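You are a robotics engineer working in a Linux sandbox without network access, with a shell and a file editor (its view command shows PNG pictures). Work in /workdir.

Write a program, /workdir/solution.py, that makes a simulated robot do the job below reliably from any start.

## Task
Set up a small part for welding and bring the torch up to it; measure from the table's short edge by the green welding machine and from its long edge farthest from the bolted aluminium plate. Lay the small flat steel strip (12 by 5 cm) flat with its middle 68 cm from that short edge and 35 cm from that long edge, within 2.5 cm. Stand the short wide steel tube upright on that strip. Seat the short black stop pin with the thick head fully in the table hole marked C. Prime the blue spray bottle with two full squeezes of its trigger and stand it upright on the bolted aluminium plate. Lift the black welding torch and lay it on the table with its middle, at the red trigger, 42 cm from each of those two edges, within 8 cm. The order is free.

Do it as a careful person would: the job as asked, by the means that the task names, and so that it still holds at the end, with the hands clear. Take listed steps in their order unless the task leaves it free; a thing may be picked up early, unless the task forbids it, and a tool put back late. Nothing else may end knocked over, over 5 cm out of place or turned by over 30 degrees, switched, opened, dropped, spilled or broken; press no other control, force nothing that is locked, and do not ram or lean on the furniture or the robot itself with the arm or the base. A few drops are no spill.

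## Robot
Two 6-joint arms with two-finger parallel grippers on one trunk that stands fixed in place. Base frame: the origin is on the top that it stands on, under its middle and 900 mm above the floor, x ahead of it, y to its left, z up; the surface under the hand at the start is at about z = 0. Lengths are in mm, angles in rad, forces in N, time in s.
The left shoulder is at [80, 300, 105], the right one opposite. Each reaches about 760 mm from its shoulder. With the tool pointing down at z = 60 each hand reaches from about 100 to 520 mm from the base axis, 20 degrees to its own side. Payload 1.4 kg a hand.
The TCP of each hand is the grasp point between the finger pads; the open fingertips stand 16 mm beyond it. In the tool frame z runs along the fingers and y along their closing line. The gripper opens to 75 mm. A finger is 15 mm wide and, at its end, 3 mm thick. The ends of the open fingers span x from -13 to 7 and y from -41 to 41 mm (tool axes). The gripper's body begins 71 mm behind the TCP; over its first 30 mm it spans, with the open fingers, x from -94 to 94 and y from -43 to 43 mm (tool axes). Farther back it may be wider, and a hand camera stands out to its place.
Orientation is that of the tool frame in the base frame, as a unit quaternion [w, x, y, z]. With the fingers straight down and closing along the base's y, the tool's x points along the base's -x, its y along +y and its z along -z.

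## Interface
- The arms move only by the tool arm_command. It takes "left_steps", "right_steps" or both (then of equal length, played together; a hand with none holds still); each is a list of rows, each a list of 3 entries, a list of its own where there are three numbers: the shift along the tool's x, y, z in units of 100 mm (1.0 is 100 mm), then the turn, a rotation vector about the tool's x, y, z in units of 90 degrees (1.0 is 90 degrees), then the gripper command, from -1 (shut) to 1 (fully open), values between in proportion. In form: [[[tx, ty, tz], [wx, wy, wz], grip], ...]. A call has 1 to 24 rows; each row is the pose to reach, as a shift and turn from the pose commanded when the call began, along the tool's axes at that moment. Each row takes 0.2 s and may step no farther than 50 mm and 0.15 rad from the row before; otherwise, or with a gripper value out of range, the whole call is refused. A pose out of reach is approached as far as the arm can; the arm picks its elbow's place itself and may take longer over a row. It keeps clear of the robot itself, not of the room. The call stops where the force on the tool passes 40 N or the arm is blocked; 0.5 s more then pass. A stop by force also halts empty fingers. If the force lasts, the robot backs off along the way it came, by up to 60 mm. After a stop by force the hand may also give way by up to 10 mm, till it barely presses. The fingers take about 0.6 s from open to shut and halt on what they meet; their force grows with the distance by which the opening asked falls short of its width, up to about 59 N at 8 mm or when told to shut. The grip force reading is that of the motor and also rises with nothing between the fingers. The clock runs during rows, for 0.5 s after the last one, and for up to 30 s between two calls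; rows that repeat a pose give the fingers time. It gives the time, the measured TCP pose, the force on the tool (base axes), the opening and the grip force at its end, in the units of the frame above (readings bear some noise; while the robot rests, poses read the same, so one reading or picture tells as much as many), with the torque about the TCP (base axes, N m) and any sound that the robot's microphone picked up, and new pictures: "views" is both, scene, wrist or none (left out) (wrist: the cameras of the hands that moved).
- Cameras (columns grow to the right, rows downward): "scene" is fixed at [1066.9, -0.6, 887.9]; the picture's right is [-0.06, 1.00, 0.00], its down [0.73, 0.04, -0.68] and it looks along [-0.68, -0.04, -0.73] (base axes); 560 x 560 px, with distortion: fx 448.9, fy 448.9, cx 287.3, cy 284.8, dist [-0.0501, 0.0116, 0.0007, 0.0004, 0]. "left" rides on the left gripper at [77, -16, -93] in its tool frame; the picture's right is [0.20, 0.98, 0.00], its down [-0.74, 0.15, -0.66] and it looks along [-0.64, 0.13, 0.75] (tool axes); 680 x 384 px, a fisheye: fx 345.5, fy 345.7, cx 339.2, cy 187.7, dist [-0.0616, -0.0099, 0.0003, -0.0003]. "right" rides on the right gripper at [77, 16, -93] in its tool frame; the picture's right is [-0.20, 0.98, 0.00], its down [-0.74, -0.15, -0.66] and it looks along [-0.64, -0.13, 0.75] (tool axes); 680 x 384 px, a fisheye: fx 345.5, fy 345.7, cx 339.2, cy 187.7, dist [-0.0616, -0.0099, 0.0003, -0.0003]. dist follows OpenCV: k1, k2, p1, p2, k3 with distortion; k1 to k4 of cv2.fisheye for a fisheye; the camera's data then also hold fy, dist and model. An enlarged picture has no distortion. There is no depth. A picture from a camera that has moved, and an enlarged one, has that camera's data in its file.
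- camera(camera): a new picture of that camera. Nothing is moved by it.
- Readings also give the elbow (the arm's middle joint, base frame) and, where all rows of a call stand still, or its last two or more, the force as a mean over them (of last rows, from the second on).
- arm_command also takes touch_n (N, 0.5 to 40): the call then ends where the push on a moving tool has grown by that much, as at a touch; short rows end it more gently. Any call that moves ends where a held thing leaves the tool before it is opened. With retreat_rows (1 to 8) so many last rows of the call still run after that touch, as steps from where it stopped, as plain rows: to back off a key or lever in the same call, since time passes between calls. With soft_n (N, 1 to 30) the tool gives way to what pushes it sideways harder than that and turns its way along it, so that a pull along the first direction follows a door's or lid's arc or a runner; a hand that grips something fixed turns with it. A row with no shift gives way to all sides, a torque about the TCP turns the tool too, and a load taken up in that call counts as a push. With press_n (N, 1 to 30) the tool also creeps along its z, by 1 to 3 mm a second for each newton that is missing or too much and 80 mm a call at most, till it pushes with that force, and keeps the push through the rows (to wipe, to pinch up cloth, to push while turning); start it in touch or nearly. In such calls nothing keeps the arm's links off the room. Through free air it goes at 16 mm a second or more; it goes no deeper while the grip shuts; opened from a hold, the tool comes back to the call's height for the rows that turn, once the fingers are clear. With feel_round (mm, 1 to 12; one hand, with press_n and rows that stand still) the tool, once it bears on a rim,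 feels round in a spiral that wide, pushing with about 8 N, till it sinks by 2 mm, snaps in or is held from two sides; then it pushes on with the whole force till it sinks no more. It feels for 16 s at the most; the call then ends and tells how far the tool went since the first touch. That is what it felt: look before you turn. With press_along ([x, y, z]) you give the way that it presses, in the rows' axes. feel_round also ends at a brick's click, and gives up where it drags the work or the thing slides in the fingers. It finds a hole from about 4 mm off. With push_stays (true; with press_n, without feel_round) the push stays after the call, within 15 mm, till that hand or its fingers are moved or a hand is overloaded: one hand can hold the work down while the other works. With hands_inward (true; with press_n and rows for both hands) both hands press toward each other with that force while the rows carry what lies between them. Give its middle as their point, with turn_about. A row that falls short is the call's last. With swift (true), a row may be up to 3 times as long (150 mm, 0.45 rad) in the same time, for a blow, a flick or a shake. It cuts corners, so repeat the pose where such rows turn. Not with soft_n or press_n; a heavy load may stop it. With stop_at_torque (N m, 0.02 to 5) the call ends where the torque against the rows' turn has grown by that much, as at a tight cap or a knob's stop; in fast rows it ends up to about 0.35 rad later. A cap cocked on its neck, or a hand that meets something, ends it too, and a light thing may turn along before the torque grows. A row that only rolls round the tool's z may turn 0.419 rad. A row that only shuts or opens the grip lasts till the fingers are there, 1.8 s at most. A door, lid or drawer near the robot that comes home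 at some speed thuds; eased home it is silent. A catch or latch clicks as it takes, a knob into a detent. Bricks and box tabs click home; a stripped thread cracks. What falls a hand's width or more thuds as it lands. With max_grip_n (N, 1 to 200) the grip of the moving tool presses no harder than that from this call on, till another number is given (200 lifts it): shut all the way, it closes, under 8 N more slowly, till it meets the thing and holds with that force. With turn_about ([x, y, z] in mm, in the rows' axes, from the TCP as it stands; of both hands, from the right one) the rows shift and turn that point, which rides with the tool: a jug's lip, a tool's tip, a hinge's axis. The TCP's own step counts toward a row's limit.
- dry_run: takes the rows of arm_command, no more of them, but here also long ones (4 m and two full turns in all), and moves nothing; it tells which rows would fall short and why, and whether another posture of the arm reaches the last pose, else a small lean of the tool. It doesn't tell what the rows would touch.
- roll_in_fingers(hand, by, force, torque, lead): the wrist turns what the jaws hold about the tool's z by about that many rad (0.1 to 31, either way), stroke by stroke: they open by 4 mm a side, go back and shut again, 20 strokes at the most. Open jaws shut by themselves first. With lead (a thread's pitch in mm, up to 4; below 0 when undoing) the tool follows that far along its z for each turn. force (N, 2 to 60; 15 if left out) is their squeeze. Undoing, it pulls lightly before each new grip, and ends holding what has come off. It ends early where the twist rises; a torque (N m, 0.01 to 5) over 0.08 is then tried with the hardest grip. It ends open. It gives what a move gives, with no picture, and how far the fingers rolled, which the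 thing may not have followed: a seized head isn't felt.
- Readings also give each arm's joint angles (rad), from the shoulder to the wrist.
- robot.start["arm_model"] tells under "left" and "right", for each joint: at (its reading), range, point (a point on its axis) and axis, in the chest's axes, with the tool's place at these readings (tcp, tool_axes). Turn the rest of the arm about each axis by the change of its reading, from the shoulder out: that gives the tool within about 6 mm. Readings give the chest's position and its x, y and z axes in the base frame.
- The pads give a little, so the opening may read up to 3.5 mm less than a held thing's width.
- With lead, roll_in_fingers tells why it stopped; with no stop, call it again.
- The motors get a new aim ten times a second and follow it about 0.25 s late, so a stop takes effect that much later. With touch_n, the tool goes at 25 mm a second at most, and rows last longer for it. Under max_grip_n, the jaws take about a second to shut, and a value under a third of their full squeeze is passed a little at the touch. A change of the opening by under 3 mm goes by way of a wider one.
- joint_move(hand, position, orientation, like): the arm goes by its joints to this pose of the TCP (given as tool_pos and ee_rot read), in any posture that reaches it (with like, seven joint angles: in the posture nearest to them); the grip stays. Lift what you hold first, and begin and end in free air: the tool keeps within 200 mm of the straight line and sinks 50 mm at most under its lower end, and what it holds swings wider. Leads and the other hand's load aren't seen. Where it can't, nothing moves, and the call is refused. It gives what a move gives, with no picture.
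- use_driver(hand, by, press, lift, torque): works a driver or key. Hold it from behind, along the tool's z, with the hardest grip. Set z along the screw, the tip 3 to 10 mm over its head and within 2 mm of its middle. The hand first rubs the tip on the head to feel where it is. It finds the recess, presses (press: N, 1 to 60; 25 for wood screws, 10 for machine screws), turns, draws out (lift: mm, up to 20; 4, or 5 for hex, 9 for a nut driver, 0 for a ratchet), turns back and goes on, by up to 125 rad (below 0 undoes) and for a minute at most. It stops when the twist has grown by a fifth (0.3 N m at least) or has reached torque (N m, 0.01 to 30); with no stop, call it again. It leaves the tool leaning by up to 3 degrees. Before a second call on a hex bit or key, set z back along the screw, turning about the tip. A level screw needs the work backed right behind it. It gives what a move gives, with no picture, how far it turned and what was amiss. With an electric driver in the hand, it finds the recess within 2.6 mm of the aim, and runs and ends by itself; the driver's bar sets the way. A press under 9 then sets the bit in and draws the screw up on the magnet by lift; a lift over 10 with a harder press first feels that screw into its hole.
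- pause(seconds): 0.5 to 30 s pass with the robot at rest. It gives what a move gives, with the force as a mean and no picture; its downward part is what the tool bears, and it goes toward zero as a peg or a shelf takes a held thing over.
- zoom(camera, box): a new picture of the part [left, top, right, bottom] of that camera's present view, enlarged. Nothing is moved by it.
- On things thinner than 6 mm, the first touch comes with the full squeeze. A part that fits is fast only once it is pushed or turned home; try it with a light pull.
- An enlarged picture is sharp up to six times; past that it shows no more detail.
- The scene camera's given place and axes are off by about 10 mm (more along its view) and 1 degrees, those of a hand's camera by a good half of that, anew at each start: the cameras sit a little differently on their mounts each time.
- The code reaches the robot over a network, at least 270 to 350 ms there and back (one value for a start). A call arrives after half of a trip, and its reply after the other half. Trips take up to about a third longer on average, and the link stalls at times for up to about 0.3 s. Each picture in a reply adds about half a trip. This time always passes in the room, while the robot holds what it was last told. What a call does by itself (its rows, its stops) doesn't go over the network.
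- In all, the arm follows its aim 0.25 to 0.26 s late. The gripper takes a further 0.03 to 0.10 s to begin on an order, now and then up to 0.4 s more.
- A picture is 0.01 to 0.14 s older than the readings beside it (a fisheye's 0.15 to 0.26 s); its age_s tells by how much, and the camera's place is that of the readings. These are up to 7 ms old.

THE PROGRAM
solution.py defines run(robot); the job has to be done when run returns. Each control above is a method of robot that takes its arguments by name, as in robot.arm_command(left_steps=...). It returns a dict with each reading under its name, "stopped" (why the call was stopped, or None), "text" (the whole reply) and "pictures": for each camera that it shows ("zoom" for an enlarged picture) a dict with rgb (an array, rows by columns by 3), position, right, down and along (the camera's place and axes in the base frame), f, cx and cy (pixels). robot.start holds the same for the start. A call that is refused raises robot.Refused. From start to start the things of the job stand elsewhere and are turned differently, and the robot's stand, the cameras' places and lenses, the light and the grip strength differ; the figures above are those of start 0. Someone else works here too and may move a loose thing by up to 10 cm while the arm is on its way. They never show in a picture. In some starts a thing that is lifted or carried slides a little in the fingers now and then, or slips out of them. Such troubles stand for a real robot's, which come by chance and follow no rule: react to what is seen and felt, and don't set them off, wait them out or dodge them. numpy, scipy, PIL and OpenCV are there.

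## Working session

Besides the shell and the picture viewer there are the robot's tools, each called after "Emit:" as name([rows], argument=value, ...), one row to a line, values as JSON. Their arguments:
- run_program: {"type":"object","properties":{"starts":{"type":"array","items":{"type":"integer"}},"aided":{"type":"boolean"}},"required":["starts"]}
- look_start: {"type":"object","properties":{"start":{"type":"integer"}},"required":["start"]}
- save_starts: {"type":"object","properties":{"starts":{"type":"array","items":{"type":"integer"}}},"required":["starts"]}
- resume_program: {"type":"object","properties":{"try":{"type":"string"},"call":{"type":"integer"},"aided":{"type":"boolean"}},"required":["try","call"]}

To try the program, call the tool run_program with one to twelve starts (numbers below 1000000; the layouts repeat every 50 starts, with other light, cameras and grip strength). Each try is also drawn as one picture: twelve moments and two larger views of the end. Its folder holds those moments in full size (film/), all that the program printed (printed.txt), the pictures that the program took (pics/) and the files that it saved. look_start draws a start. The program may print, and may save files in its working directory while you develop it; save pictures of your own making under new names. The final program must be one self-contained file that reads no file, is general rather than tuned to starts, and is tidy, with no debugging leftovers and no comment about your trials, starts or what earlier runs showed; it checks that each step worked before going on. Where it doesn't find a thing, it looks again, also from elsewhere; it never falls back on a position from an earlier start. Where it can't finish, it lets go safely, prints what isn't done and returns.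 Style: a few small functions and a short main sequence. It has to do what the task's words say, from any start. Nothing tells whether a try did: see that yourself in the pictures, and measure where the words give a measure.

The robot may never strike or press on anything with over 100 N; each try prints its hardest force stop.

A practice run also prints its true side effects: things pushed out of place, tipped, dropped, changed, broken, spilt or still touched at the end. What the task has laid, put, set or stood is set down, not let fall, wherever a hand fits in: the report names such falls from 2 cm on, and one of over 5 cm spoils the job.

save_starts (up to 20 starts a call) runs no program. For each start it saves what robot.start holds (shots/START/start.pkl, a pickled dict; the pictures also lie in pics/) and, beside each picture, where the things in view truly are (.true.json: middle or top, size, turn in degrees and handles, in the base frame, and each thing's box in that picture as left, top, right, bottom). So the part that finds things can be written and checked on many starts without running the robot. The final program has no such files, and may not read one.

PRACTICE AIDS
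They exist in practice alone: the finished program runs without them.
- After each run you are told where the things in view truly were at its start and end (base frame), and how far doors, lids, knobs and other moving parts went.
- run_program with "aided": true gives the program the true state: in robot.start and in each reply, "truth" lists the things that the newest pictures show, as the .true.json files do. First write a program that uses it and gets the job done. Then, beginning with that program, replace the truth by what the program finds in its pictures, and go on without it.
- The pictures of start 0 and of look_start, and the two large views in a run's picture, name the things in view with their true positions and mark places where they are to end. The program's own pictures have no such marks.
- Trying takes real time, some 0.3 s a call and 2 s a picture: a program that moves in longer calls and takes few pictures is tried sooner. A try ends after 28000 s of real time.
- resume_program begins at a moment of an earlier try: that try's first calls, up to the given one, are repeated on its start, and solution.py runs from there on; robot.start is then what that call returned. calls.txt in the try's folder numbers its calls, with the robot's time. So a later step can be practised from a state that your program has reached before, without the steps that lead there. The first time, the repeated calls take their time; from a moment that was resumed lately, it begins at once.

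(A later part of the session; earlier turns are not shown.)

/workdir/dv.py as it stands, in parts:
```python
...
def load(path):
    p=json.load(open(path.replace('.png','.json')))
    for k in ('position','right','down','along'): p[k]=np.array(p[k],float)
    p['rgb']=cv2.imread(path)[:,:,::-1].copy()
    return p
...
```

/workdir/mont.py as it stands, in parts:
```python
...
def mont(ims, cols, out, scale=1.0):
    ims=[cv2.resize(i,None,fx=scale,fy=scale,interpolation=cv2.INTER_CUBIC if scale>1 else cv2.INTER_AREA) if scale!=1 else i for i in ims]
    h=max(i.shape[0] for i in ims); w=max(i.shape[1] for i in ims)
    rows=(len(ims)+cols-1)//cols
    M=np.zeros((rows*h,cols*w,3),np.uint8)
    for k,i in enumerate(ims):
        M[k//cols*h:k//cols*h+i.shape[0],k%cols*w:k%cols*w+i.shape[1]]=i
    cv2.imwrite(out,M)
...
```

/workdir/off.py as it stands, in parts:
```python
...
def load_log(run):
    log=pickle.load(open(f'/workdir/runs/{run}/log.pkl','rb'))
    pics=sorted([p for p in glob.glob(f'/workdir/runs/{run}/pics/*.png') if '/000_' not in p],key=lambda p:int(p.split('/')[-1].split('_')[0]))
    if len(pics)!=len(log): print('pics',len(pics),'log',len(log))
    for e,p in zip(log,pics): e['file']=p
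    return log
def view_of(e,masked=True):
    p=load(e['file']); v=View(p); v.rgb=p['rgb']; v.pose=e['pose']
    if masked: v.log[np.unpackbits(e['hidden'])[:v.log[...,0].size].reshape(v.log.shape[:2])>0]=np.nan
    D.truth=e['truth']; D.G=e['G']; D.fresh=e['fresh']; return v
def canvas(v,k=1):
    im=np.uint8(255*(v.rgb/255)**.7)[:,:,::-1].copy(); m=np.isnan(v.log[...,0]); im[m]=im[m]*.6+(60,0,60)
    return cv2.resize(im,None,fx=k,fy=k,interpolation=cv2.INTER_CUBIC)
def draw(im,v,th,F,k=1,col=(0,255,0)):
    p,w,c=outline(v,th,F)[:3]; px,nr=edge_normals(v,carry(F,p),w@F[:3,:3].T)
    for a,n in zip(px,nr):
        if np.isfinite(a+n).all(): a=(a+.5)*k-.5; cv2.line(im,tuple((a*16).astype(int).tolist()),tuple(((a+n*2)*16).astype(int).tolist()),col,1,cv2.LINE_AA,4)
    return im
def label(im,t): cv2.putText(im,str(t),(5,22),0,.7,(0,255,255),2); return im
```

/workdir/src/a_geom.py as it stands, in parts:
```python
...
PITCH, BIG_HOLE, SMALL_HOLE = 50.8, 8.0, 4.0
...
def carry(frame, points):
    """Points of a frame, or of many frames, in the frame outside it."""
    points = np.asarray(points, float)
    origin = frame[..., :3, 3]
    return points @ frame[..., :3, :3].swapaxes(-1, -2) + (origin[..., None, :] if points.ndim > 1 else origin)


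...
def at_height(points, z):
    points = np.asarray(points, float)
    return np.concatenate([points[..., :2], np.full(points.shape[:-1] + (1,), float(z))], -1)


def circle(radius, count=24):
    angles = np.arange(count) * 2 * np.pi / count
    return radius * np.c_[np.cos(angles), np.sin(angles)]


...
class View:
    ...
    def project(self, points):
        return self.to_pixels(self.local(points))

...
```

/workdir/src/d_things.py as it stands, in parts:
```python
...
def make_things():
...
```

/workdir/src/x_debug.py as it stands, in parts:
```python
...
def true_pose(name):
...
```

```bash
cd /workdir; cat src/f_hand.py src/g_cell.py src/h_plan.py
```

```text
# ---------------------------------------------------------------- one arm

class Failed(Exception):
    """A step did not work out."""


# How far an arm may differ from its readings: its foot, its joints' zeros, their sag, its camera's seat.
ARM_SPREADS = np.r_[[18] * 3, [0.05] * 6, [0.008] * 6, [0.5] * 3, [0.006] * 3]
DOWN = np.array([0, 0, -1.0])


class Hand:
    """An arm with its gripper and camera. It learns its own errors from each picture that it registers."""

    def __init__(self, robot, name, origin):
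        self.robot, self.name, self.side = robot, name, 1 if name == "left" else -1
        self.foot = origin + FOOT * (1, self.side, 1)
        self.errors, self.sightings, self.open_views = np.zeros(len(ARM_SPREADS)), [], []
        self.asked, self.load, self.hold = WIDE_OPEN, None, None
        self.note(robot.start)
        first = View(robot.start["pictures"][name])
        self.told_mount = self.mount = inv(self.read) @ first.told
        self.learn(first)

    def note(self, reply):
        self.read = pose(reply[self.name + "_tool_pos"],
                         Rotation.from_quat(np.roll(reply[self.name + "_ee_rot"], -1)).as_matrix())
        self.joints = joints_for(pose(-FOOT * (1, self.side, 1)) @ self.read)
        self.opening = reply[self.name + "_opening"]

    def mass(self):
        return self.load.mass if self.load else 0.0

    def true_links(self, joints, errors, mass):
        bent = joints + errors[3:9] + errors[9:15] * gravity_torques(links(joints), mass)
        return pose(self.foot + errors[:3]) @ links(bent)

    def tool(self):
        """The true pose of the tool."""
        return self.true_links(self.joints, self.errors, self.mass())[5]

    def joints_at(self, tools):
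        """What the joints read when the tool truly is at these poses."""
        bent = joints_for(pose(-self.foot - self.errors[:3]) @ tools)
        return bent - self.errors[3:9] - self.errors[9:15] * gravity_torques(links(bent), self.mass())

    def learn(self, view):
        """Give the view its true pose, from the holes where they show, and improve the arm's model by it."""
        if self.opening > WIDE_OPEN - 1 and len(self.open_views) < 8:
            self.open_views.append(view)
            self.mount = fit_mount(self.open_views, self.told_mount)
        view.pose = self.tool() @ nudged(self.mount, self.errors[15:])
        if len(register(view, *((3, 20) if len(self.sightings) > 3 else (7.5, 55)))):
            self.sightings.append((self.joints, self.mass(), view.pose, 6 * view.doubt))
            self.calibrate()
            view.pose = self.tool() @ nudged(self.mount, self.errors[15:])
        return view

    def calibrate(self):
        joints, masses, cameras, doubts = (np.array(column) for column in zip(*self.sightings))
        noise = (1 + 2 * length(joints - self.joints))[:, None] * np.repeat([0.25, 0.001], 3)
        weights = inv(np.linalg.cholesky(doubts + np.eye(6) * noise[:, None] ** 2))

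        def misses(amounts):
            errors = amounts * ARM_SPREADS
            expected = self.true_links(joints, errors, masses[:, None])[:, 5] @ nudged(self.mount, errors[15:])
            return np.r_[(weights @ gap(expected, cameras)[..., None]).ravel(), amounts]

        self.errors = least_squares(misses, self.errors / ARM_SPREADS, loss="soft_l1", f_scale=2).x * ARM_SPREADS

    def look(self):
        return self.learn(View(self.robot.camera(camera=self.name)["pictures"][self.name]))

    def play(self, tools, **options):
        """Send one call through these true poses, and tell why it stopped early, if it did."""
        steps = inv(links(self.joints)[5]) @ links(self.joints_at(tools))[:, 5]
        rows = [[(step[:3, 3] / 100).tolist(), (turn_of(step[:3, :3]) * 2 / np.pi).tolist(), 2 * self.asked / WIDE_OPEN - 1]
                for step in steps]
        reply = self.robot.arm_command(**{self.name + "_steps": rows}, **options)
        self.note(reply)
        return reply["stopped"] or any("out of reach" in key for key in reply)

    def move(self, goal, pace=30.0, **options):
        """Go straight to a pose, by up to pace (mm) a row, easing in and out."""
        while True:
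            change = gap(self.tool(), goal)
            rows = int(1.6 * max(length(change[:3]), 300 * length(change[3:])) / pace) + 1
            shares = (1 - np.cos(np.linspace(0, np.pi, rows + 1)[1:25])) / 2
            stopped = self.play(between(self.tool(), goal, shares), **options)
            if stopped or rows <= 24:
                return stopped

    def settle(self, goal, within=1.0):
        """Correct for the joints' give until the tool stands at the pose."""
        for _ in range(4):
            change = gap(self.tool(), goal)
            if max(length(change[:3]), 100 * length(change[3:])) < within:
                return
            if self.move(goal):
                raise Failed(f"the {self.name} hand can't get to where it should")

    def set_grip(self, opening, **options):
        self.asked = float(np.clip(opening, 0, WIDE_OPEN))
        self.play(self.tool()[None], **options)

    def press(self, force, way=DOWN, rows=5, **options):
        """Creep along a direction until the tool pushes with this force."""
        tool = self.tool()
        return self.play(np.array([tool] * rows), press_n=force, press_along=(way @ tool[:3, :3]).tolist(), **options)

    def balls(self):
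        """Balls that fill the whole arm as it stands."""
        frames = self.true_links(self.joints, self.errors, self.mass())
        hand, (arm, radii) = hand_balls(self.side, self.opening), arm_balls(frames)
        upper = np.linspace(frames[0, :3, 3], frames[1, :3, 3], 5)
        centres = np.r_[carry(frames[5], hand[:, :3]), arm, upper, at_height(upper[:1], 40)]
        return centres, np.r_[hand[:, 3], radii, [52] * 6]

    def bodies(self):
        """Convex sets of points that cover the arm, for leaving it out of pictures."""
        centres, radii = self.balls()
        ball = unit(np.array([way for way in product((-1, 0, 1), repeat=3) if any(way)], float))
        return [centre + 1.25 * radius * ball for centre, radius in zip(centres, radii) if radius > 12] + self.fingers()

    def fingers(self):
        return [carry(self.tool(), finger) for finger in fingers(self.opening, 1.5)]


# ---------------------------------------------------------------- the cell and its cameras

class Cell:
    """The robot's hands, the scene camera and what is known of the table."""

    def __init__(self, robot):
        self.robot, self.things = robot, make_things()
        self.scene = View(robot.start["pictures"]["scene"])
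        self.nodes = register(self.scene, most_shift=60)
        shift, ahead = gap(self.scene.told, self.scene.pose)[:3], self.scene.pose[:3, 2]
        self.origin = shift - ahead * shift[2] / ahead[2]
        self.hands = [Hand(robot, name, self.origin) for name in ("right", "left")]
        self.homes = {hand: tools_at([hand.foot + (175, 20 * hand.side, 150)], [0], [0.1])[0] for hand in self.hands}

    def other(self, hand):
        return self.hands[hand is self.hands[0]]

    def placed(self, *spared):
        """The things whose places are known and that no hand holds."""
        spared += tuple(hand.load for hand in self.hands)
        return [thing for thing in self.things.values() if thing.pose is not None and thing not in spared]

    def scene_view(self, centre, half):
        """An enlarged picture from the scene camera of what lies within half (mm) of a point."""
        size = half * self.scene.focus[0] / self.scene.local(centre)[2]
        box = np.r_[self.scene.project(centre) - size, self.scene.project(centre) + size]
        box = np.clip(box, 0, np.tile(self.scene.log.shape[1::-1], 2)).round().astype(int)
        view = View(self.robot.zoom(camera="scene", box=box.tolist())["pictures"]["zoom"])
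        view.pose = self.scene.pose
        return view.without(self.hands[0].bodies() + self.hands[1].bodies())

    def hand_view(self, hand):
        view = hand.look()
        return view.without(hand.fingers() + self.other(hand).bodies())


# ---------------------------------------------------------------- planning

BACK, NEAR, LIFT, ROOM = 66.0, 38.0, 45.0, 20.0


def margins(cell, hand, tools, opening, spared=(), floor=0.0):
    """How far (mm) the arm and its load keep from things, from the robot and from the joints' ends at each pose."""
    joints = hand.joints_at(tools)
    frames = hand.true_links(joints, hand.errors, 0)
    balls = hand_balls(hand.side, opening)
    if hand.load:
        balls = np.r_[balls, np.pad(carry(hand.hold, hand.load.skin), ((0, 0), (0, 1)))]
    own, (arm, arm_radii) = carry(tools, balls[:, :3]), arm_balls(frames)
    centres, radii = np.concatenate([own, arm], -2), np.r_[balls[:, 3], arm_radii]
    gaps = [thing.distance(centres) for thing in cell.placed(*spared)]
    gaps.append(to_segment(centres, cell.origin, cell.origin + (0, 0, 900)) - 45)
    heights = (centres[..., 2] - radii).min(-1)
    limits = [(np.min(gaps, 0) - radii).min(-1), 140 * joint_room(joints),
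              heights - floor if floor else np.where(heights > -0.5, ROOM, heights)]
    shoulder, elbow = frames[..., 0, :3, 3], frames[..., 1, :3, 3]
    for start, end in ((shoulder, elbow), (shoulder, at_height(shoulder, 0))):
        limits.append((to_segment(own, start, end) - balls[:, 3]).min(-1) - 50)
    limits.append((np.maximum(length(own[..., :2] - hand.foot[:2]) - 100, own[..., 2] - 40) - balls[:, 3]).min(-1))
    others, other_radii = cell.other(hand).balls()
    big, others, other_radii = radii > 14, others[other_radii > 14], other_radii[other_radii > 14]
    apart = length(centres[..., big, None, :] - others) - radii[big, None] - other_radii
    return np.min(limits + [apart.min((-1, -2)) - 30], 0)


def work_margins(cell, hand, tools, opening, spared=()):
    """The margins for coming up to these poses along the fingers and for rising from them."""
    near = [margins(cell, hand, backed(tools, back), opening, spared) for back in (0, BACK / 3, BACK * 2 / 3, BACK)]
    return np.min(near + [140 * joint_room(hand.joints_at(raised(tools, LIFT)))], 0)


def way_through(start, stops):
    """Poses close together along straight legs."""
    legs = zip([start, *stops], stops)
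    return np.concatenate([between(a, b, np.linspace(0, 1, 2 + int(extent(a, b) / 18))) for a, b in legs])


def extent(start, end):
    """How far the parts of a hand move between two poses."""
    change = gap(start, end)
    return length(change[..., :3]) + 120 * length(change[..., 3:])


def route(cell, hand, goal):
    """Stops on a short way to the goal that keeps clear of everything."""
    start, random = hand.tool(), np.random.default_rng(0)
    tilt = 0 if hand.load else 0.35

    def clear(tools):
        return margins(cell, hand, tools, hand.opening, floor=15)

    def stops_near(share):
        changes = random.normal(size=(250, 6)) * (60, 60, 45, tilt, tilt, 0.5) * random.uniform(0.2, 2, (250, 1))
        stops = nudged(between(start, goal, [share]), changes + (0, 0, 25, 0, 0, 0))
        return stops[clear(stops) > ROOM]

    def ways():
        yield [goal]
        detours = [[stop, goal] for stop in stops_near(0.5)]
        detours += [[one, two, goal] for one, two in zip(stops_near(0.1), stops_near(0.9))]
        yield from sorted(detours, key=lambda way: extent(np.array([start, *way[:-1]]), np.array(way)).sum())

    best, ends = (-np.inf, None), clear(np.array([start, goal]))
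    for way in ways():
        tools = way_through(start, way)
        needed = np.minimum(ends[0] + extent(start, tools) / 6, ends[1] + extent(tools, goal) / 6).clip(None, ROOM + 1) - 1
        margin = clear(tools)
        if (margin >= needed).all():
            return way
        best = max(best, ((margin - np.minimum(needed, 6)).min(), way), key=lambda entry: entry[0])
    if best[0] < 0:
        raise Failed(f"no free way for the {hand.name} hand")
    return best[1]


def travel(cell, hand, goal):
    for stop in route(cell, hand, goal):
        if hand.move(stop, 25 if hand.load else 40):
            raise Failed(f"the {hand.name} hand was stopped on its way")


def choose_grip(cell, thing, ends):
    """The hand, grip, tool pose on the thing and end pose with the most room for moving the thing to one of the ends."""
    options = []
    for hand, grip in product(cell.hands, thing.grips):
        tools = grip.tools[joint_room(hand.joints_at(thing.pose @ grip.skew @ grip.tools)) > 0.05]
        if len(tools):
            picks = thing.pose @ grip.skew @ tools
            merit = worth(hand, picks, work_margins(cell, hand, picks, grip.opening)) - grip.cost
            merit -= extent(hand.tool(), picks) / 100
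            options += [(merit[k], hand, grip, tools[k]) for k in np.nonzero(np.isfinite(merit))[0]]
    best = -np.inf, None
    for merit, hand, grip, tool in sorted(options, key=lambda option: -option[0]):
        if merit + ROOM > best[0]:
            puts = ends @ tool
            total = merit + worth(hand, puts, work_margins(cell, hand, puts, grip.opening, (thing,)))
            total -= extent(thing.pose @ tool, puts) / 100
            best = max(best, (total.max(), (hand, grip, tool, ends[total.argmax()])), key=lambda entry: entry[0])
    if best[1] is None:
        raise Failed(f"no hand can move the {thing.name} from where it is")
    return best[1]


def worth(hand, tools, margin):
    """How good these poses are to work in: roomy, with the joints far from their ends."""
    ease = np.minimum(joint_room(hand.joints_at(tools)), 0.5) - 0.5
    return np.where(margin > 2, np.minimum(margin, ROOM) + 12 * ease, -np.inf)
```

```bash
cd /workdir; cat src/i_find.py src/j_handle.py src/k_steps.py src/x_debug.py src/y_exp.py; cat off.py ed.py
```

```text
def locate(cell, thing, hand):
    view = cell.hand_view(hand).without([body for other in cell.placed(thing, cell.things["plate"]) for body in other.bodies()])
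    thing.pose = fit_outline(thing, thing.pose, [view])
    return support(thing, thing.pose, [view])


# ---------------------------------------------------------------- handling

def reach_for(cell, thing, hand, tool, opening):
    """Bring the open fingers round the thing, looking at it on the way; backs out and gives False if it has moved."""
    travel(cell, hand, backed(thing.pose @ tool, BACK))
    for back in (NEAR, 0, 0):
        expected = thing.pose
        locate(cell, thing, hand)
        if differs(thing, expected, thing.pose) > (10 if back else 5):
            break
        if hand.asked != opening:
            hand.set_grip(opening)
        goal = backed(thing.pose @ tool, back)
        if extent(hand.tool(), goal) > 10 and hand.move(backed(goal, 1), touch_n=12):
            break
        hand.settle(goal, 1.3)
    else:
        return True
    withdraw(hand, backed(expected @ tool, BACK))
    return False


def withdraw(hand, goal):
    hand.move(goal, 20)
    hand.set_grip(WIDE_OPEN)


def pick_up(cell, thing, ends):
    """Grip the thing and lift it; gives the hand, its grip and the end pose that it can reach."""
    for _ in range(4):
        hand, grip, tool, end = choose_grip(cell, thing, ends)
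        if reach_for(cell, thing, hand, grip.skew @ tool, grip.opening):
            break
    else:
        raise Failed(f"the {thing.name} is not where it seems to be")
    hand.set_grip(0)
    if not -4.5 < hand.opening - grip.width < 2:
        raise Failed(f"the fingers missed the {thing.name}")
    offset = carry(inv(hand.tool()), (thing.pose @ grip.skew @ tool)[:3, 3])
    hand.load, hand.hold = thing, pose(offset * (1, 0, 1)) @ inv(tool)
    hand.move(raised(hand.tool(), LIFT), 15)
    return hand, grip, end


def let_go(hand, opening):
    thing, hand.load = hand.load, None
    thing.pose = hand.tool() @ hand.hold
    hand.set_grip(opening)
    withdraw(hand, backed(hand.tool(), BACK))


def set_down(hand, end):
    goal = end @ inv(hand.hold)
    hand.settle(raised(goal, 8))
    hand.move(raised(goal, -4), touch_n=6)


def seat(hand, end):
    goal = end @ inv(hand.hold)
    hand.settle(raised(goal, 25), 0.7)
    hand.move(raised(goal, -3), touch_n=8)
    if hand.tool()[2, 3] - goal[2, 3] > 3:
        hand.press(14, feel_round=5)
    hand.press(15)


def move_thing(cell, thing, ends, lower=set_down):
    hand, grip, end = pick_up(cell, thing, ends)
    locate_held(cell, hand)
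    travel(cell, hand, raised(end, LIFT + max(0, -end[2, 3])) @ inv(hand.hold))
    locate_held(cell, hand)
    lower(hand, end)
    let_go(hand, grip.opening)
    locate(cell, thing, hand)
    return hand


def locate_held(cell, hand):
    cell.hand_view(hand)
    cell.scene_view(hand.load.place() * 0 + carry(hand.tool() @ hand.hold, hand.load.middle), hand.load.radius + 40)


# ---------------------------------------------------------------- the steps of the job

SQUEEZES = backed(tools_at([(15.5, 0, 150)], ACROSS, (1.45, 1.55)), 5)
TRIGGER_OUT, TRIGGER_IN = 63.0, 51.0


def spun(place):
    return np.array([upright(*place, yaw) for yaw in ALL_ROUND])


def best_squeeze(cell, frame):
    """The worth, the hand and the tool pose of the best way to squeeze the trigger of the bottle in this pose."""
    tools, bottle = frame @ SQUEEZES, cell.things["bottle"]
    merits = np.array([worth(hand, tools, work_margins(cell, hand, tools, WIDE_OPEN, (bottle,))) for hand in cell.hands])
    h, k = np.unravel_index(merits.argmax(), merits.shape)
    return merits.max(), cell.hands[h], SQUEEZES[k]


def squeeze(hand, frame, tool):
    """Work the trigger once, with the hand following so that the bottle stays; tells whether it went all the way."""
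    spans = []
    for opening in (TRIGGER_OUT + 2, 0, TRIGGER_OUT + 2, WIDE_OPEN):
        hand.asked = opening
        shift = (np.clip(opening, TRIGGER_IN, TRIGGER_OUT) - TRIGGER_OUT) / 2
        hand.play(np.array([frame @ pose((shift, 0, 0)) @ tool] * 4))
        spans.append(hand.opening)
    return abs(spans[1] - TRIGGER_IN) < 5


# ================= development only
import pickle, time, traceback, functools
np.set_printoptions(precision=1, suppress=True, linewidth=200)
NAMES = dict(strip='steel coupon', tube='tube offcut', pin='short stop pin', bottle='anti-spatter spray', torch='welding torch', pendant='control pendant', plate='aluminium adapter plate')
class D: truth = {}; fresh = {}; n = 0; log = []; last = None; cell = None; G = np.eye(4); t = 0; where = []
def gd(a, b):
    g = gap(a, b); return np.r_[g[:3], np.degrees(g[3:])]
def watch(robot):
    def take(r):
        D.fresh = {t['name']: t for t in r.get('truth') or []}; D.truth.update(D.fresh); D.last = r; D.t = r.get('t', D.t)
    take(robot.start)
    for name in ('arm_command', 'camera', 'zoom', 'pause'):
        def call(_f=getattr(robot, name), _name=name, **kw):
            r = _f(**kw); D.n += 1; take(r)
            for c, p in (r.get('pictures') or {}).items(): p['call'] = D.n
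            if _name == 'arm_command':
                if r['stopped'] or any('out of reach' in k for k in r): print('   #%d stop:' % D.n, str(r['stopped'])[:70], [(k, r[k]) for k in r if 'reach' in k])
                for k in r:
                    if 'sound' in k or 'heard' in k or 'feel' in k or 'felt' in k: print('   #%d' % D.n, k, r[k])
            return r
        setattr(robot, name, call)
def true_pose(name):
    t = D.truth.get(NAMES[name])
    if not t: return None
    c = np.array(t.get('centre', t.get('top'))); yaw = np.radians(t['yaw'])
    if name == 'strip': F = upright(c[0], c[1], c[2] - 3, yaw + np.pi / 2)
    if name == 'tube': F = upright(c[0], c[1], c[2] - 15)
    if name == 'pin': F = upright(c[0], c[1], c[2] - 32)
    if name == 'bottle': F = upright(c[0], c[1], c[2] - 112.5, yaw + np.pi) @ pose((-8.5, 0, 0))
    if name == 'torch': F = upright(c[0], c[1], c[2] - 17, yaw + np.radians(135)) @ pose((-66.5, 36, 0))
    if name == 'pendant': F = upright(c[0], c[1], 0, yaw + np.pi / 2)
    if name == 'plate': F = upright(c[0] - 10, c[1] - 9, 0)
    return D.G @ F
def off(thing, frame=None):
    T = true_pose(thing.name); frame = thing.pose if frame is None else frame
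    if T is None or frame is None: return 'no truth'
    y = (yaw_of(frame) - yaw_of(T) + thing.period / 2) % thing.period - thing.period / 2 if thing.period else 0
    return '%s yaw %.1f tilt %s%s' % (carry(frame, thing.middle) - carry(T, thing.middle), np.degrees(y), D.truth[NAMES[thing.name]].get('tilt'), '' if NAMES[thing.name] in D.fresh else ' (old)')
def anchor(cell):
    D.cell = cell
    if 'welding table' in D.truth:
        C = np.array([331.8, -187.4 + D.truth['welding table']['top'][1] + 10, 0])
        nodes = [PITCH * np.array([i, j, 0]) for i in range(-20, 20) for j in range(-20, 20) if (i + j) % 2 == 0]
        D.G = pose(min(nodes, key=lambda n: length(n - C - cell.origin)) - C); D.dy = C[1] + 187.4
        print('origin error', cell.origin - D.G[:3, 3])
def after(owner, name, say):
    f = getattr(owner, name) if isinstance(owner, type) else owner[name]
    @functools.wraps(f)
    def g(*a, **k):
        D.where.append(name)
        try: r = f(*a, **k)
        finally: D.where.pop()
        say(r, *a, **k); return r
    setattr(owner, name, g) if isinstance(owner, type) else owner.__setitem__(name, g)
def keep(view, cell, *a):
    D.log.append(dict(call=D.n, where=list(D.where), pose=view.pose, hidden=np.packbits(np.isnan(view.log[..., 0])), G=D.G, truth=dict(D.truth), fresh=list(D.fresh),
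                      hand=getattr(a[0], 'name', None), things={n: t.pose for n, t in cell.things.items()},
                      hands={h.name: dict(tool=h.tool(), opening=h.opening, load=h.load and h.load.name, hold=h.hold, n=len(h.sightings)) for h in cell.hands}))
    pickle.dump(D.log, open('log.pkl', 'wb'))
after(Cell, 'hand_view', keep); after(Cell, 'scene_view', keep)
def P(*a): print('#%d %.0fs' % (D.n, D.t), *a, flush=True)
def say_grip(r, cell, thing, ends):
    hand, grip, tool, end = r; T = thing.pose @ tool; z = T[:3, 2]
    P('grip', thing.name, hand.name, 'w', grip.width, 'o', grip.opening, 'heading %.0f lean %.2f' % (np.degrees(yaw_of(T[:, [1, 0]]) - np.pi / 2), np.arccos(-z[2])), 'end', carry(inv(D.G), end[:3, 3]), '%.0f' % np.degrees(yaw_of(end)))
G_ = globals()
after(G_, 'choose_grip', say_grip)
after(G_, 'route', lambda r, *a: len(r) > 1 and P('route via', len(r) - 1))
after(G_, 'locate', lambda r, cell, thing, *a: P('locate', thing.name, r, off(thing)))
after(G_, 'locate_held', lambda r, cell, hand: P('held', hand.opening, r, off(hand.load, hand.tool() @ hand.hold)))
for n_ in ('set_down', 'seat'): after(G_, n_, lambda r, hand, end: P('lowered', gd(end, hand.tool() @ hand.hold), D.last[hand.name + '_contact_force']))
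after(Hand, 'play', lambda r, h, *a, **k: h.asked == 0 and not h.load and P('shut', h.opening))


real_locate = locate
def locate(cell, thing, hand):
    s = real_locate(cell, thing, hand); T = true_pose(thing.name)
    if NAMES[thing.name] not in D.fresh: cell.scene_view(thing.place(), 150); T = true_pose(thing.name)
    if length(carry(T, thing.middle) - thing.place()) > 9: P('TRUTH USED', off(thing)); thing.pose = T
def run(robot):
    watch(robot); cell = Cell(robot); anchor(cell); T = cell.things; R, L = cell.hands
    W = lambda x, y, z=0: carry(D.G, (x, y + D.dy, z))
    cell.scene_view(W(330, -130, 40), 330); cell.scene_view(W(400, -260, 110), 170)
    D.truth.setdefault('control pendant', dict(centre=[231, -375 + D.dy, 33], yaw=-88))
    for n in T: T[n].pose = true_pose(n)
    try:
        for h in cell.hands:
            travel(cell, h, tools_at([h.foot + (230, -90 * h.side, 190)], [-0.7 * h.side], [0.7])[0]) if h is L else 0
            h is L and cell.hand_view(h)
            travel(cell, h, cell.homes[h]); cell.hand_view(h)
        cell.scene_view(W(300, -150, 0), 230)
        for n in T:
            if T[n].pose is None: T[n].pose = true_pose(n)
        travel(cell, R, tools_at([W(230, -200, 150)], [0.5], [0.5])[0]); cell.hand_view(R)
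        b = T['bottle']; ends = spun(W(575, -45, 13))
        hand = move_thing(cell, b, ends[[best_squeeze(cell, e)[0] > 18 for e in ends]])
        travel(cell, hand, cell.homes[hand])
        for k in range(3):
            m, hand, tool = best_squeeze(cell, b.pose); P('squeeze', m, hand.name)
            if reach_for(cell, b, hand, tool, 75): break
        for k in range(2):
            ok = squeeze(hand, b.pose, tool); cell.scene_view(carry(b.pose, (10, 0, 170)), 90); P('squeezed', ok, off(b))
        withdraw(hand, backed(hand.tool(), BACK)); travel(cell, hand, cell.homes[hand]); cell.scene_view(W(300, -150, 0), 230)
        for n in T: T[n].pose = true_pose(n)
        if length(T['tube'].place() - W(250, -80)) < 85: move_thing(cell, T['tube'], spun(W(180, -210)))
        move_thing(cell, T['strip'], spun(W(250, -80), 4)[::2] if 0 else np.array([upright(*W(250, -80), a) for a in (0, np.pi)]))
        move_thing(cell, T['pin'], spun(W(331.8, -187.4, -21.5)), seat)
        move_thing(cell, T['tube'], spun(W(250, -80, 6)))
        travel(cell, R, cell.homes[R])
        t = T['torch']
        move_thing(cell, t, np.array([pose(W(320, 180) - carry(t.pose, (60, -20, 0))) @ t.pose]))
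        travel(cell, L, cell.homes[L]); cell.scene_view(W(330, -30, 0), 330)
    except Exception: traceback.print_exc()
    print((' ' * 150 + '\n') * 40)
"""offline harness: a Cell without a robot"""
import glob,pickle,json,sys,time,io,contextlib
exec(''.join(open(f).read() for f in sorted(glob.glob('/workdir/src/[a-w]_*.py'))+['/workdir/src/x_debug.py']))
class Fake:
    def __init__(s,k):
        s.start=pickle.load(open(f'/workdir/shots/{k}/start.pkl','rb'))
        s.start['truth']=[t for c in ('left','right','scene') for t in json.load(open(f'/workdir/shots/{k}/pics/000_{c}.true.json'))['things']]
def quick_cell(k):
    """no vision: ideal arms, world = base frame shifted"""
    r=Fake(k); D.truth={t['name']:t for t in r.start['truth']}; D.dy=D.truth['welding table']['top'][1]+10; D.G=np.eye(4)
    D.truth.setdefault('control pendant', dict(centre=[231, -375 + D.dy, 33], yaw=-88))
    D.truth.setdefault('welding torch', dict(centre=[404, 88 + D.dy, 17], yaw=118))
    learn=Hand.learn; Hand.learn=lambda s,v:v
    c=Cell.__new__(Cell); c.robot=r; c.things=make_things(); c.origin=np.zeros(3); c.hands=[Hand(r,n,c.origin) for n in ('right','left')]; Hand.learn=learn
    c.homes = {hand: tools_at([hand.foot + (175, 20 * hand.side, 150)], [0], [0.1])[0] for hand in c.hands}
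    for n,t in c.things.items(): t.pose=true_pose(n)
    return c
def put(h,T): h.joints=h.joints_at(T)
def quiet(f,*a):
    with contextlib.redirect_stdout(io.StringIO()): return f(*a)
from dv import load
from mont import mont
def load_log(run):
    log=pickle.load(open(f'/workdir/runs/{run}/log.pkl','rb'))
    pics=sorted([p for p in glob.glob(f'/workdir/runs/{run}/pics/*.png') if '/000_' not in p],key=lambda p:int(p.split('/')[-1].split('_')[0]))
    if len(pics)!=len(log): print('pics',len(pics),'log',len(log))
    for e,p in zip(log,pics): e['file']=p
    return log
def view_of(e,masked=True):
    p=load(e['file']); v=View(p); v.rgb=p['rgb']; v.pose=e['pose']
    if masked: v.log[np.unpackbits(e['hidden'])[:v.log[...,0].size].reshape(v.log.shape[:2])>0]=np.nan
    D.truth=e['truth']; D.G=e['G']; D.fresh=e['fresh']; return v
def canvas(v,k=1):
    im=np.uint8(255*(v.rgb/255)**.7)[:,:,::-1].copy(); m=np.isnan(v.log[...,0]); im[m]=im[m]*.6+(60,0,60)
    return cv2.resize(im,None,fx=k,fy=k,interpolation=cv2.INTER_CUBIC)
def draw(im,v,th,F,k=1,col=(0,255,0)):
    p,w,c=outline(v,th,F)[:3]; px,nr=edge_normals(v,carry(F,p),w@F[:3,:3].T)
    for a,n in zip(px,nr):
        if np.isfinite(a+n).all(): a=(a+.5)*k-.5; cv2.line(im,tuple((a*16).astype(int).tolist()),tuple(((a+n*2)*16).astype(int).tolist()),col,1,cv2.LINE_AA,4)
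    return im
def label(im,t): cv2.putText(im,str(t),(5,22),0,.7,(0,255,255),2); return im
def sub(p,*pairs):
    p='/workdir/src/'+p; s=open(p).read()
    for a,b in zip(pairs[::2],pairs[1::2]):
        assert a in s,(p,a); s=s.replace(a,b)
    open(p,'w').write(s)
def cut(p,start,end,new):
    p='/workdir/src/'+p; s=open(p).read(); a=s.index(start); b=s.index(end,a+1) if end else len(s)
    open(p,'w').write(s[:a]+new+s[b:])
```

```bash
cd /workdir; ls runs; for r in 014_start13 014_start17; do echo == $r; grep -v '^ *$' runs/$r/printed.txt | cut -c1-220 | tail -45; done; ls runs/014_start17; cat t_log.py dv.py mont.py
```

```text
002_start1
004_start0
005_start20
005_start25
005_start4
006_start1
007_start1
008_start0
009_start1
010_start0
011_start0
011_start1
011_start5
012_start0
013_start0
014_start1
014_start13
014_start17
014_start5
== 014_start13
#94 177s locate strip 0.850899855507853 [ 0.4 -1.4  0. ] yaw -0.2 tilt 0
#97 182s locate strip 0.8100207367213512 [-0.2 -1.3  0. ] yaw -0.0 tilt 0
#98 186s shut 49.7
#101 188s held 49.7 None [ 0.3 -1.6 -0.8] yaw -0.3 tilt 0
#101 188s route via 1
#105 198s held 49.7 None [ 1.9  0.1 -0.2] yaw -0.0 tilt 1
   #110 stop: stopped in row 1 (right hand): the force on the tool changed by as muc []
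#114 212s locate strip 0.8719862494790123 [0.8 0.1 0.5] yaw -0.5 tilt 0
#114 212s grip pin right w 24.6 o 56 heading 0 lean 0.00 end [ 331.8 -237.4  -21.5] 0
#114 212s route via 1
#117 218s locate pin 0.7291506319514722 [ 0.8 -0.2  0. ] yaw 0.0 tilt 0
#121 224s locate pin 0.7443346444237123 [0.7 0.1 0. ] yaw 0.0 tilt 0
#125 231s locate pin 0.7548584932316005 [ 1.4 -0.2  0. ] yaw 0.0 tilt 0
#126 234s shut 24.1
#129 236s held 24.1 None [1.  0.2 0.1] yaw 0.0 tilt 0
#132 242s held 24.1 None [ 1.5 -0.4 -1.3] yaw 0.0 tilt 0
   #136 stop: stopped in row 1 (right hand): the force on the tool changed by as muc []
#138 269s lowered [-2.   0.3 18.7 -0.3  3.7 -0. ] [-0.6, -0.3, 15.2]
#142 274s locate pin 0.23767303481367094 [-43.1  -2.1  16.3] yaw 0.0 tilt 90
#142 274s TRUTH USED [-43.1  -2.1  16.3] yaw 0.0 tilt 90
#142 274s grip tube right w 38 o 64 heading 15 lean 0.20 end [ 250. -130.    6.] -15
#144 279s locate tube 0.5272792862276401 [ 1.4 -1.2  0. ] yaw 0.0 tilt 0
#148 285s locate tube 0.5961657290957421 [-1.6  0.8  0. ] yaw 0.0 tilt 0
#151 290s locate tube 0.6036190748776655 [0.3 0.4 0. ] yaw 0.0 tilt 0
#153 294s shut 34.3
#156 296s held 34.3 None [-0.3 -0.9 -0.5] yaw 0.0 tilt 1
#159 302s held 34.3 None [-1.3  0.4 -0.7] yaw 0.0 tilt 1
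   #162 stop: stopped in row 1 (right hand): the force on the tool changed by as muc []
#166 313s locate tube 0.0 [-1.2  1.   0.3] yaw 0.0 tilt 0
Traceback (most recent call last):
  File "solution.py", line 1167, in run
    move_thing(cell, t, np.array([pose(W(320, 180) - carry(t.pose, (60, -20, 0))) @ t.pose]))
    ~~~~~~~~~~^^^^^^^^^^^^^^^^^^^^^^^^^^^^^^^^^^^^^^^^^^^^^^^^^^^^^^^^^^^^^^^^^^^^^^^^^^^^^^^
  File "solution.py", line 1014, in move_thing
    hand, grip, end = pick_up(cell, thing, ends)
                      ~~~~~~~^^^^^^^^^^^^^^^^^^^
  File "solution.py", line 977, in pick_up
    hand, grip, tool, end = choose_grip(cell, thing, ends)
                            ~~~~~~~~~~~^^^^^^^^^^^^^^^^^^^
  File "solution.py", line 1108, in g
    try: r = f(*a, **k)
             ~^^^^^^^^^
  File "solution.py", line 931, in choose_grip
    raise Failed(f"no hand can move the {thing.name} from where it is")
<run_path>.Failed: no hand can move the torch from where it is
== 014_start17
#95 184s locate pin 0.8261370703465574 [ 1.5 -1.2  0. ] yaw 0.0 tilt 0
#98 189s locate pin 0.8460339310635288 [ 2.  -0.8  0. ] yaw 0.0 tilt 0
#101 194s locate pin 0.8756436091200824 [ 2. -1.  0.] yaw 0.0 tilt 0
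#102 196s shut 24.0
#105 198s held 24.0 None [ 2.2 -1.4  0. ] yaw 0.0 tilt 1
#108 204s held 24.0 None [ 1.3 -2.2 -0.5] yaw 0.0 tilt 1
   #113 stop: stopped in row 1 (left hand): the force on the tool changed by as much []
#115 231s lowered [-0.1  3.5 18.  -3.2  1.6 -0.5] [-2.2, 1.1, 14.2]
#119 237s locate pin 0.262126540971593 [-27.8  28.3  16.8] yaw 0.0 tilt 91
#119 237s TRUTH USED [-27.8  28.3  16.8] yaw 0.0 tilt 91
#119 237s grip tube left w 38 o 56 heading -90 lean 0.80 end [250. -80.   6.] 0
#121 241s locate tube 0.7476368507749233 [ 0.6 -4.9  0. ] yaw 0.0 tilt 0
#127 249s locate tube 0.6963467628315059 [-0.3 -1.   0. ] yaw 0.0 tilt 0
#131 255s locate tube 0.6844918982453179 [-1.  -4.1  0. ] yaw 0.0 tilt 0
#133 258s shut 36.6
#136 260s held 36.6 None [-0.2 -3.8  0.1] yaw 0.0 tilt 0
#139 265s held 36.6 None [ 0.7 -2.9 -0.4] yaw 0.0 tilt 0
#147 277s locate tube 0.7115680531700925 [ 0.2 -0.8 -0.8] yaw 0.0 tilt 0
#148 279s grip torch left w 33 o 70 heading 73 lean 0.00 end [356.7 231.5   0. ] -107
#151 288s locate torch 0.6819291812967628 [-6.6 -5.1  0. ] yaw -0.4 tilt 90
#155 294s locate torch 0.6732753905852037 [ -8.7 -11.7   0. ] yaw -0.4 tilt 90
#155 294s TRUTH USED [ -8.7 -11.7   0. ] yaw -0.4 tilt 90
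#157 300s grip torch left w 33 o 70 heading 73 lean 0.00 end [356.7 231.5   0. ] -107
#159 301s locate torch 0.6748549920200869 [-5.6 -1.   0. ] yaw -0.5 tilt 90
#163 307s locate torch 0.6291582258539888 [-6.6 -2.1  0. ] yaw -0.9 tilt 90
#165 312s locate torch 0.5766620559478777 [ -9.8 -24.   -0. ] yaw 1.7 tilt 90
#165 312s TRUTH USED [ -9.8 -24.   -0. ] yaw 1.7 tilt 90
#167 317s grip torch left w 33 o 70 heading 73 lean 0.00 end [356.7 231.5   0. ] -107
#169 318s locate torch 0.6593454268741223 [-4.8 -0.2 -0. ] yaw -0.6 tilt 90
#173 324s locate torch 0.6656305567148488 [-7.5 -8.1 -0. ] yaw -0.4 tilt 90
#173 324s TRUTH USED [-7.5 -8.1 -0. ] yaw -0.4 tilt 90
#175 329s grip torch left w 33 o 70 heading 73 lean 0.00 end [356.7 231.5   0. ] -107
#177 330s locate torch 0.6934095227111019 [-6.6 -5.   0. ] yaw -0.4 tilt 90
#183 339s locate torch 0.6625932620753402 [ -8.  -10.6   0. ] yaw -0.3 tilt 90
#183 339s TRUTH USED [ -8.  -10.6   0. ] yaw -0.3 tilt 90
Traceback (most recent call last):
  File "solution.py", line 1167, in run
    move_thing(cell, t, np.array([pose(W(320, 180) - carry(t.pose, (60, -20, 0))) @ t.pose]))
    ~~~~~~~~~~^^^^^^^^^^^^^^^^^^^^^^^^^^^^^^^^^^^^^^^^^^^^^^^^^^^^^^^^^^^^^^^^^^^^^^^^^^^^^^^
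  File "solution.py", line 1014, in move_thing
    hand, grip, end = pick_up(cell, thing, ends)
                      ~~~~~~~^^^^^^^^^^^^^^^^^^^
  File "solution.py", line 981, in pick_up
    raise Failed(f"the {thing.name} is not where it seems to be")
<run_path>.Failed: the torch is not where it seems to be
calls.txt
film
film.png
log.pkl
pics
printed.txt
solution.py
from off import *
log=load_log(sys.argv[1]); T=make_things(); ims=[]
want=[int(a) for a in sys.argv[4:]]
for e in log:
    if e['call'] in want or not want:
        v=view_of(e); im=canvas(v)
        for n in sys.argv[2].split(','):
            if n in T and true_pose(n) is not None: draw(im,v,T[n],true_pose(n))
        ims.append(label(im,'%d %s n%s'%(e['call'],e['hand'],e['hand'] and e['hands'][e['hand']]['n'])))
mont(ims,3 if len(ims)>4 else 2,'viz/a.png',float(sys.argv[3]))
import json, cv2, numpy as np, pickle
def load(path):
    p=json.load(open(path.replace('.png','.json')))
    for k in ('position','right','down','along'): p[k]=np.array(p[k],float)
    p['rgb']=cv2.imread(path)[:,:,::-1].copy()
    return p
def project(p,X):
    d=np.asarray(X,float)-p['position']
    x,y,z=d@p['right'],d@p['down'],d@p['along']
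    m=p.get('model')
    if m=='fisheye':
        r=np.hypot(x,y)+1e-9; th=np.arctan2(r,z); k=p['dist']; t2=th*th
        s=th*(1+t2*(k[0]+t2*(k[1]+t2*(k[2]+t2*k[3]))))/r
        s=np.where(th<1.45,s,np.nan)
        a,b=x*s,y*s
    else:
        z=np.where(z>1,z,np.nan)
        a,b=x/z,y/z
        if m=='radial':
            k=p['dist']; r2=a*a+b*b; g=1+r2*(k[0]+r2*(k[1]+r2*k[4]))
            a,b=a*g+2*k[2]*a*b+k[3]*(r2+2*a*a), b*g+k[2]*(r2+2*b*b)+2*k[3]*a*b
    return np.stack([p['cx']+p['f']*a,p['cy']+p.get('fy',p['f'])*b],-1)
def ortho(p,x0,x1,y0,y1,res=1.0,z=0):
    xs=np.arange(x1,x0,-res); ys=np.arange(y1,y0,-res)
    G=np.stack(np.meshgrid(xs,ys,indexing='ij')+(np.full((len(xs),len(ys)),z),),-1)
    uv=np.nan_to_num(project(p,G),nan=-10).astype(np.float32)
    return cv2.remap(p['rgb'],uv[...,0],uv[...,1],cv2.INTER_LINEAR)
def save(n,rgb): cv2.imwrite('/workdir/viz/'+n+'.png',np.ascontiguousarray(rgb[:,:,::-1]))
def truth(s):
    return {t['name']:t for t in json.load(open(f'/workdir/shots/{s}/pics/000_scene.true.json'))['things']}
import sys, cv2, numpy as np
def mont(ims, cols, out, scale=1.0):
    ims=[cv2.resize(i,None,fx=scale,fy=scale,interpolation=cv2.INTER_CUBIC if scale>1 else cv2.INTER_AREA) if scale!=1 else i for i in ims]
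    h=max(i.shape[0] for i in ims); w=max(i.shape[1] for i in ims)
    rows=(len(ims)+cols-1)//cols
    M=np.zeros((rows*h,cols*w,3),np.uint8)
    for k,i in enumerate(ims):
        M[k//cols*h:k//cols*h+i.shape[0],k%cols*w:k%cols*w+i.shape[1]]=i
    cv2.imwrite(out,M)
if __name__=='__main__':
    out=sys.argv[1]; cols=int(sys.argv[2]); scale=float(sys.argv[3])
    ims=[]
    for f in sys.argv[4:]:
        i=cv2.imread(f); cv2.putText(i,f[-34:],(3,14),0,0.45,(0,255,255),1); ims.append(i)
    mont(ims,cols,out,scale)
```

View /workdir/start0/pics/000_scene.png

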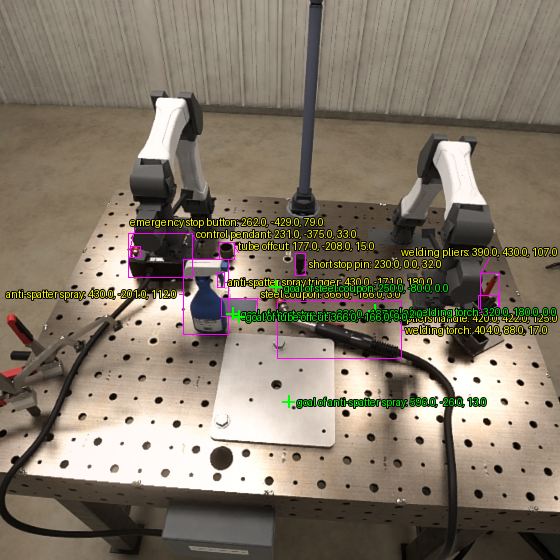

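```bash
cd /workdir; sed -n 128,142p runs/014_start13/calls.txt | cut -c1-400; python3 - <<'E'
import pickle
s=pickle.load(open('shots/0/start.pkl','rb'))
print(s['text'][:6000])
E
```

```text
128 236.4 s camera
129 238.1 s zoom
130 242.2 s arm_command
131 242.5 s camera
132 244.2 s zoom
133 246.0 s arm_command
134 247.1 s arm_command
135 248.3 s arm_command
136 249.8 s arm_command
137 267.3 s arm_command
138 269.2 s arm_command
139 270.5 s arm_command
140 272.6 s arm_command
141 273.9 s arm_command
142 274.3 s camera
t: 0.0
left_tool_pos: [398.4, 297.2, 131.5]
left_ee_rot: [0.003, -0.002, 1.0, -0.002]
left_contact_force: [-0.3, 0.4, -1.0]
left_wrist_torque: [0.0, 0.0, 0.02]
left_opening: 74.9
left_grip_force: 0.1
left_joint angles: [0.005, 0.433, 0.0, 1.269, 1.435, 1.566, 0.007]
left_elbow: [189.2, 301.6, 345.4]
right_tool_pos: [307.1, -297.9, 130.8]
right_ee_rot: [0.001, 0.002, 1.0, 0.003]
right_contact_force: [-0.4, 0.2, -0.1]
right_wrist_torque: [-0.02, -0.01, 0.0]
right_opening: 75.0
right_grip_force: 0.2
right_joint angles: [0.005, 0.07, 0.0, 1.73, 1.339, 1.566, 0.009]
right_elbow: [98.1, -301.1, 370.4]
chest position: [-0.0, 0.1, 105.1]
chest axes: [[1.0, 0.0, 0.0], [0.0, 1.0, 0.0], [0.0, 0.0, 1.0]]
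```

```bash
cd /workdir; cat > solution.py <<'E'
import numpy as np
def run(robot):
    def say(r):
        t=[x for x in r.get('truth',[]) if 'pin' in x['name']]
        print('\n'.join(l for l in r['text'].split('\n') if not l.startswith(('left','chest','right_elbow','right_joint'))and len(l)<500)[:900], t, flush=True)
    r=robot.camera(camera='right'); say(r)
    r=robot.arm_command(right_steps=[[[0,0,0.1],[0,0,0],-1],[[0,0,0.28],[0,0,0],-1]],touch_n=8,views='wrist'); say(r)
    r=robot.arm_command(right_steps=[[[0,0,0],[0,0,0],-1]]*5,press_n=14,feel_round=5,views='wrist'); say(r)
    robot.zoom(camera='scene',box=[150,240,250,340])
    r=robot.arm_command(right_steps=[[[0,0,0],[0,0,0],-1]]*20,press_n=14,views='wrist'); say(r)
    robot.zoom(camera='scene',box=[150,240,250,340])
E
```

```text
(no output)
```

Emit:
resume_program(try="014_start13", call=135, aided=true)

```text
start 13: the program ran to its end; ended at 267 s after 6 calls; force stops 0; side effects: stop pin is still touched; picture: runs/015_start13/film.png
truly, at the start (base frame, mm): welding torch middle [404.0, 38.0, 17.0], turned 118.0 degrees; welding table top [300.0, -60.0, 0.0], turned -90.0 degrees; short stop pin middle [230.0, -50.0, 32.0], turned -90.0 degrees; fixture hole marked C top [332.0, -237.0, -22.0], turned -90.0 degrees; steel coupon middle [245.0, -268.0, 3.0], turned 0.0 degrees; tube offcut middle [180.0, -210.0, 15.0], turned -90.0 degrees; anti-spatter spray middle [385.0, -365.0, 112.0], turned -63.0 degrees; anti-spatter spray trigger middle [371.0, -338.0, 180.0], turned to -0.0 degrees (shut 0.0, open 20.0); aluminium adapter plate top [596.0, -76.0, 13.0], turned -90.0 degrees; pliers handle middle [420.0, 372.0, 125.0], turned to 0.1 degrees (shut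 0.0, open 24.0); welding pliers middle [390.0, 380.0, 107.0], turned -13.0 degrees; steel tool stand middle [403.0, 391.0, 59.0], turned -58.0 degrees; torch nozzle middle [337.0, -103.0, 17.0], turned 118.0 degrees; pendant power switch middle [262.0, -364.0, 64.0], turned to 12.0 degrees (shut -12.0, open 12.0); voltage trim knob middle [222.0, -364.0, 71.0], turned to -0.0 degrees (shut -90.0, open 90.0); low bench clamp pad middle [509.0, -449.0, 88.0], turned to -0.0 degrees (shut -25.0, open 35.0)
truly, at the end (base frame, mm): welding torch middle [404.0, 38.0, 17.0], turned 118.0 degrees; welding table top [300.0, -60.0, 0.0], turned -90.0 degrees; short stop pin middle [330.0, -236.0, 32.0], turned -90.0 degrees; fixture hole marked C top [332.0, -237.0, -22.0], turned -90.0 degrees; steel coupon middle [247.0, -129.0, 3.0], turned 90.0 degrees; tube offcut middle [180.0, -210.0, 15.0], turned -90.0 degrees; anti-spatter spray middle [534.0, -93.0, 125.0], turned 4.0 degrees; anti-spatter spray trigger middle [503.0, -95.0, 193.0], turned to -0.0 degrees (shut 0.0, open 20.0); aluminium adapter plate top [596.0, -76.0, 13.0], turned -90.0 degrees; torch nozzle middle [336.0, -103.0, 17.0], turned 118.0 degrees; pendant power switch middle [262.0, -364.0, 64.0], turned to 12.0 degrees (shut -12.0, open 12.0); welding pliers middle [390.0, 380.0, 107.0], turned -13.0 degrees; voltage trim knob middle [222.0, -364.0, 71.0], turned to -0.0 degrees (shut -90.0, open 90.0); pliers handle middle [420.0, 372.0, 125.0], turned to 0.1 degrees (shut 0.0, open 24.0); steel tool stand middle [403.0, 391.0, 59.0], turned -58.0 degrees; control pendant middle [231.0, -425.0, 33.0], turned -88.0 degrees
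truly, parts that move: anti-spatter spray trigger turns from 0 (shut) to 20 (open) degrees: -0 at the start, -0 to 20 on the way, -0 at the end; pliers handle turns from 0 (shut) to 24 (open) degrees: 0.1 at the start, 0.1 to 0.1 on the way, 0.1 at the end; pendant power switch turns from -12 (shut) to 12 (open) degrees: 12 at the start, 12 to 12 on the way, 12 at the end; voltage trim knob turns from -90 (shut) to 90 (open) degrees: -0 at the start, -0 to -0 on the way, -0 at the end; low bench clamp pad turns from -25 (shut) to 35 (open) degrees: -0 at the start, -0 to -0 on the way, -0 at the end; torch trigger turns from 0 (shut) to 9 (open) degrees: -0 at the start, -0 to -0 on the way, -0 at the end; emergency stop button slides from 0 (shut) to 5 (open) mm: 0 at the start, 0 to 0 on the way, 0 at the end; jog direction switch turns from -12 (shut) to 12 (open) degrees: -12 at the start, -12 to -12 on the way, -12 at the end
taken [{'name': 'short stop pin', 'centre': [330.0, -238.0, 37.0], 'size': [25.0, 25.0, 64.0], 'yaw': -90.0, 'tilt': 0, 'foot_top_z': [5.0, 69.0]}]
t: 243.2
right_tool_pos: [329.9, -235.7, 51.8]
right_ee_rot: [0.004, 0.018, 1.0, 0.024]
right_contact_force: [4.2, 1.2, 2.7]
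right_wrist_torque: [-0.03, 0.04, 0.02]
right_opening: 24.0
right_grip_force: 57.4
right joints allow a turn about the tool's z of: [1.92, -2.443]
stopped in row 2 (right hand): the force on the tool changed by as much as was asked; the commanded pose now lies on the row's line, as far along as the tool got [{'name': 'short stop pin', 'centre': [330.0, -238.0, 32.0], 'size': [25.0, 25.0, 64.0], 'yaw': -90.0, 'tilt': 0, 'foot_top_z': [0.0, 64.0]}]
t: 260.6
right_tool_pos: [332.3, -234.3, 50.4]
right_ee_rot: [-0.022, 0.017, 0.999, 0.02]
right_contact_force: [-4.7, 0.2, 5.5]
right_mean force: [0.4, -0.09, 7.37]
right_wrist_torque: [0.0, 0.11, -0.01]
right_opening: 24.0
right_grip_force: 56.5
right joints allow a turn about the tool's z of: [1.92, -2.269]
the right tool went since the first touch: [1.3, 1.9, -0.3] [{'name': 'short stop pin', 'centre': [330.0, -236.0, 32.0], 'size': [25.0, 25.0, 64.0], 'yaw': -90.0, 'tilt': 3, 'foot_top_z': [-1.0, 64.0]}]
t: 266.3
right_tool_pos: [332.1, -233.8, 50.0]
right_ee_rot: [-0.022, 0.017, 0.999, 0.02]
right_contact_force: [0.6, -0.6, 14.2]
right_mean force: [0.01, 0.0, 13.3]
right_wrist_torque: [-0.05, 0.15, 0.01]
right_opening: 24.0
right_grip_force: 57.1
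right joints allow a turn about the tool's z of: [1.92, -2.269] [{'name': 'short stop pin', 'centre': [330.0, -236.0, 32.0], 'size': [25.0, 25.0, 64.0], 'yaw': -90.0, 'tilt': 3, 'foot_top_z': [-1.0, 64.0]}]
```

```bash
cd /workdir; cat > t_pin.py <<'E'
from off import *
T=make_things(); ims=[]
for run,calls in (('014_start13',(117,121,125,131)),('014_start17',(95,98,101,107))):
    for e in load_log(run):
        if e['call'] in calls:
            v=view_of(e,False); F=true_pose('pin'); k=4; im=canvas(v,k); draw(im,v,T['pin'],F,k)
            for i in range(-3,14):
                for j in range(-12,12):
                    r=8 if (i+j)%2==0 else 4
                    for p in v.project(at_height(circle(r,16)+PITCH*np.array([i,j]),0)):
                        if np.isfinite(p).all() and abs(p).max()<2000: cv2.circle(im,tuple(((p+.5)*k-.5).round().astype(int).tolist()),1,(0,0,255),-1)
            c=(v.project(carry(F,(0,0,30)))*k).astype(int); im=cv2.getRectSubPix(im,(440,600),c.tolist())
            ims.append(label(im,e['call']))
mont(ims,4,'viz/a.png',0.9)
E
python3 t_pin.py
```

```text
(no output)
```

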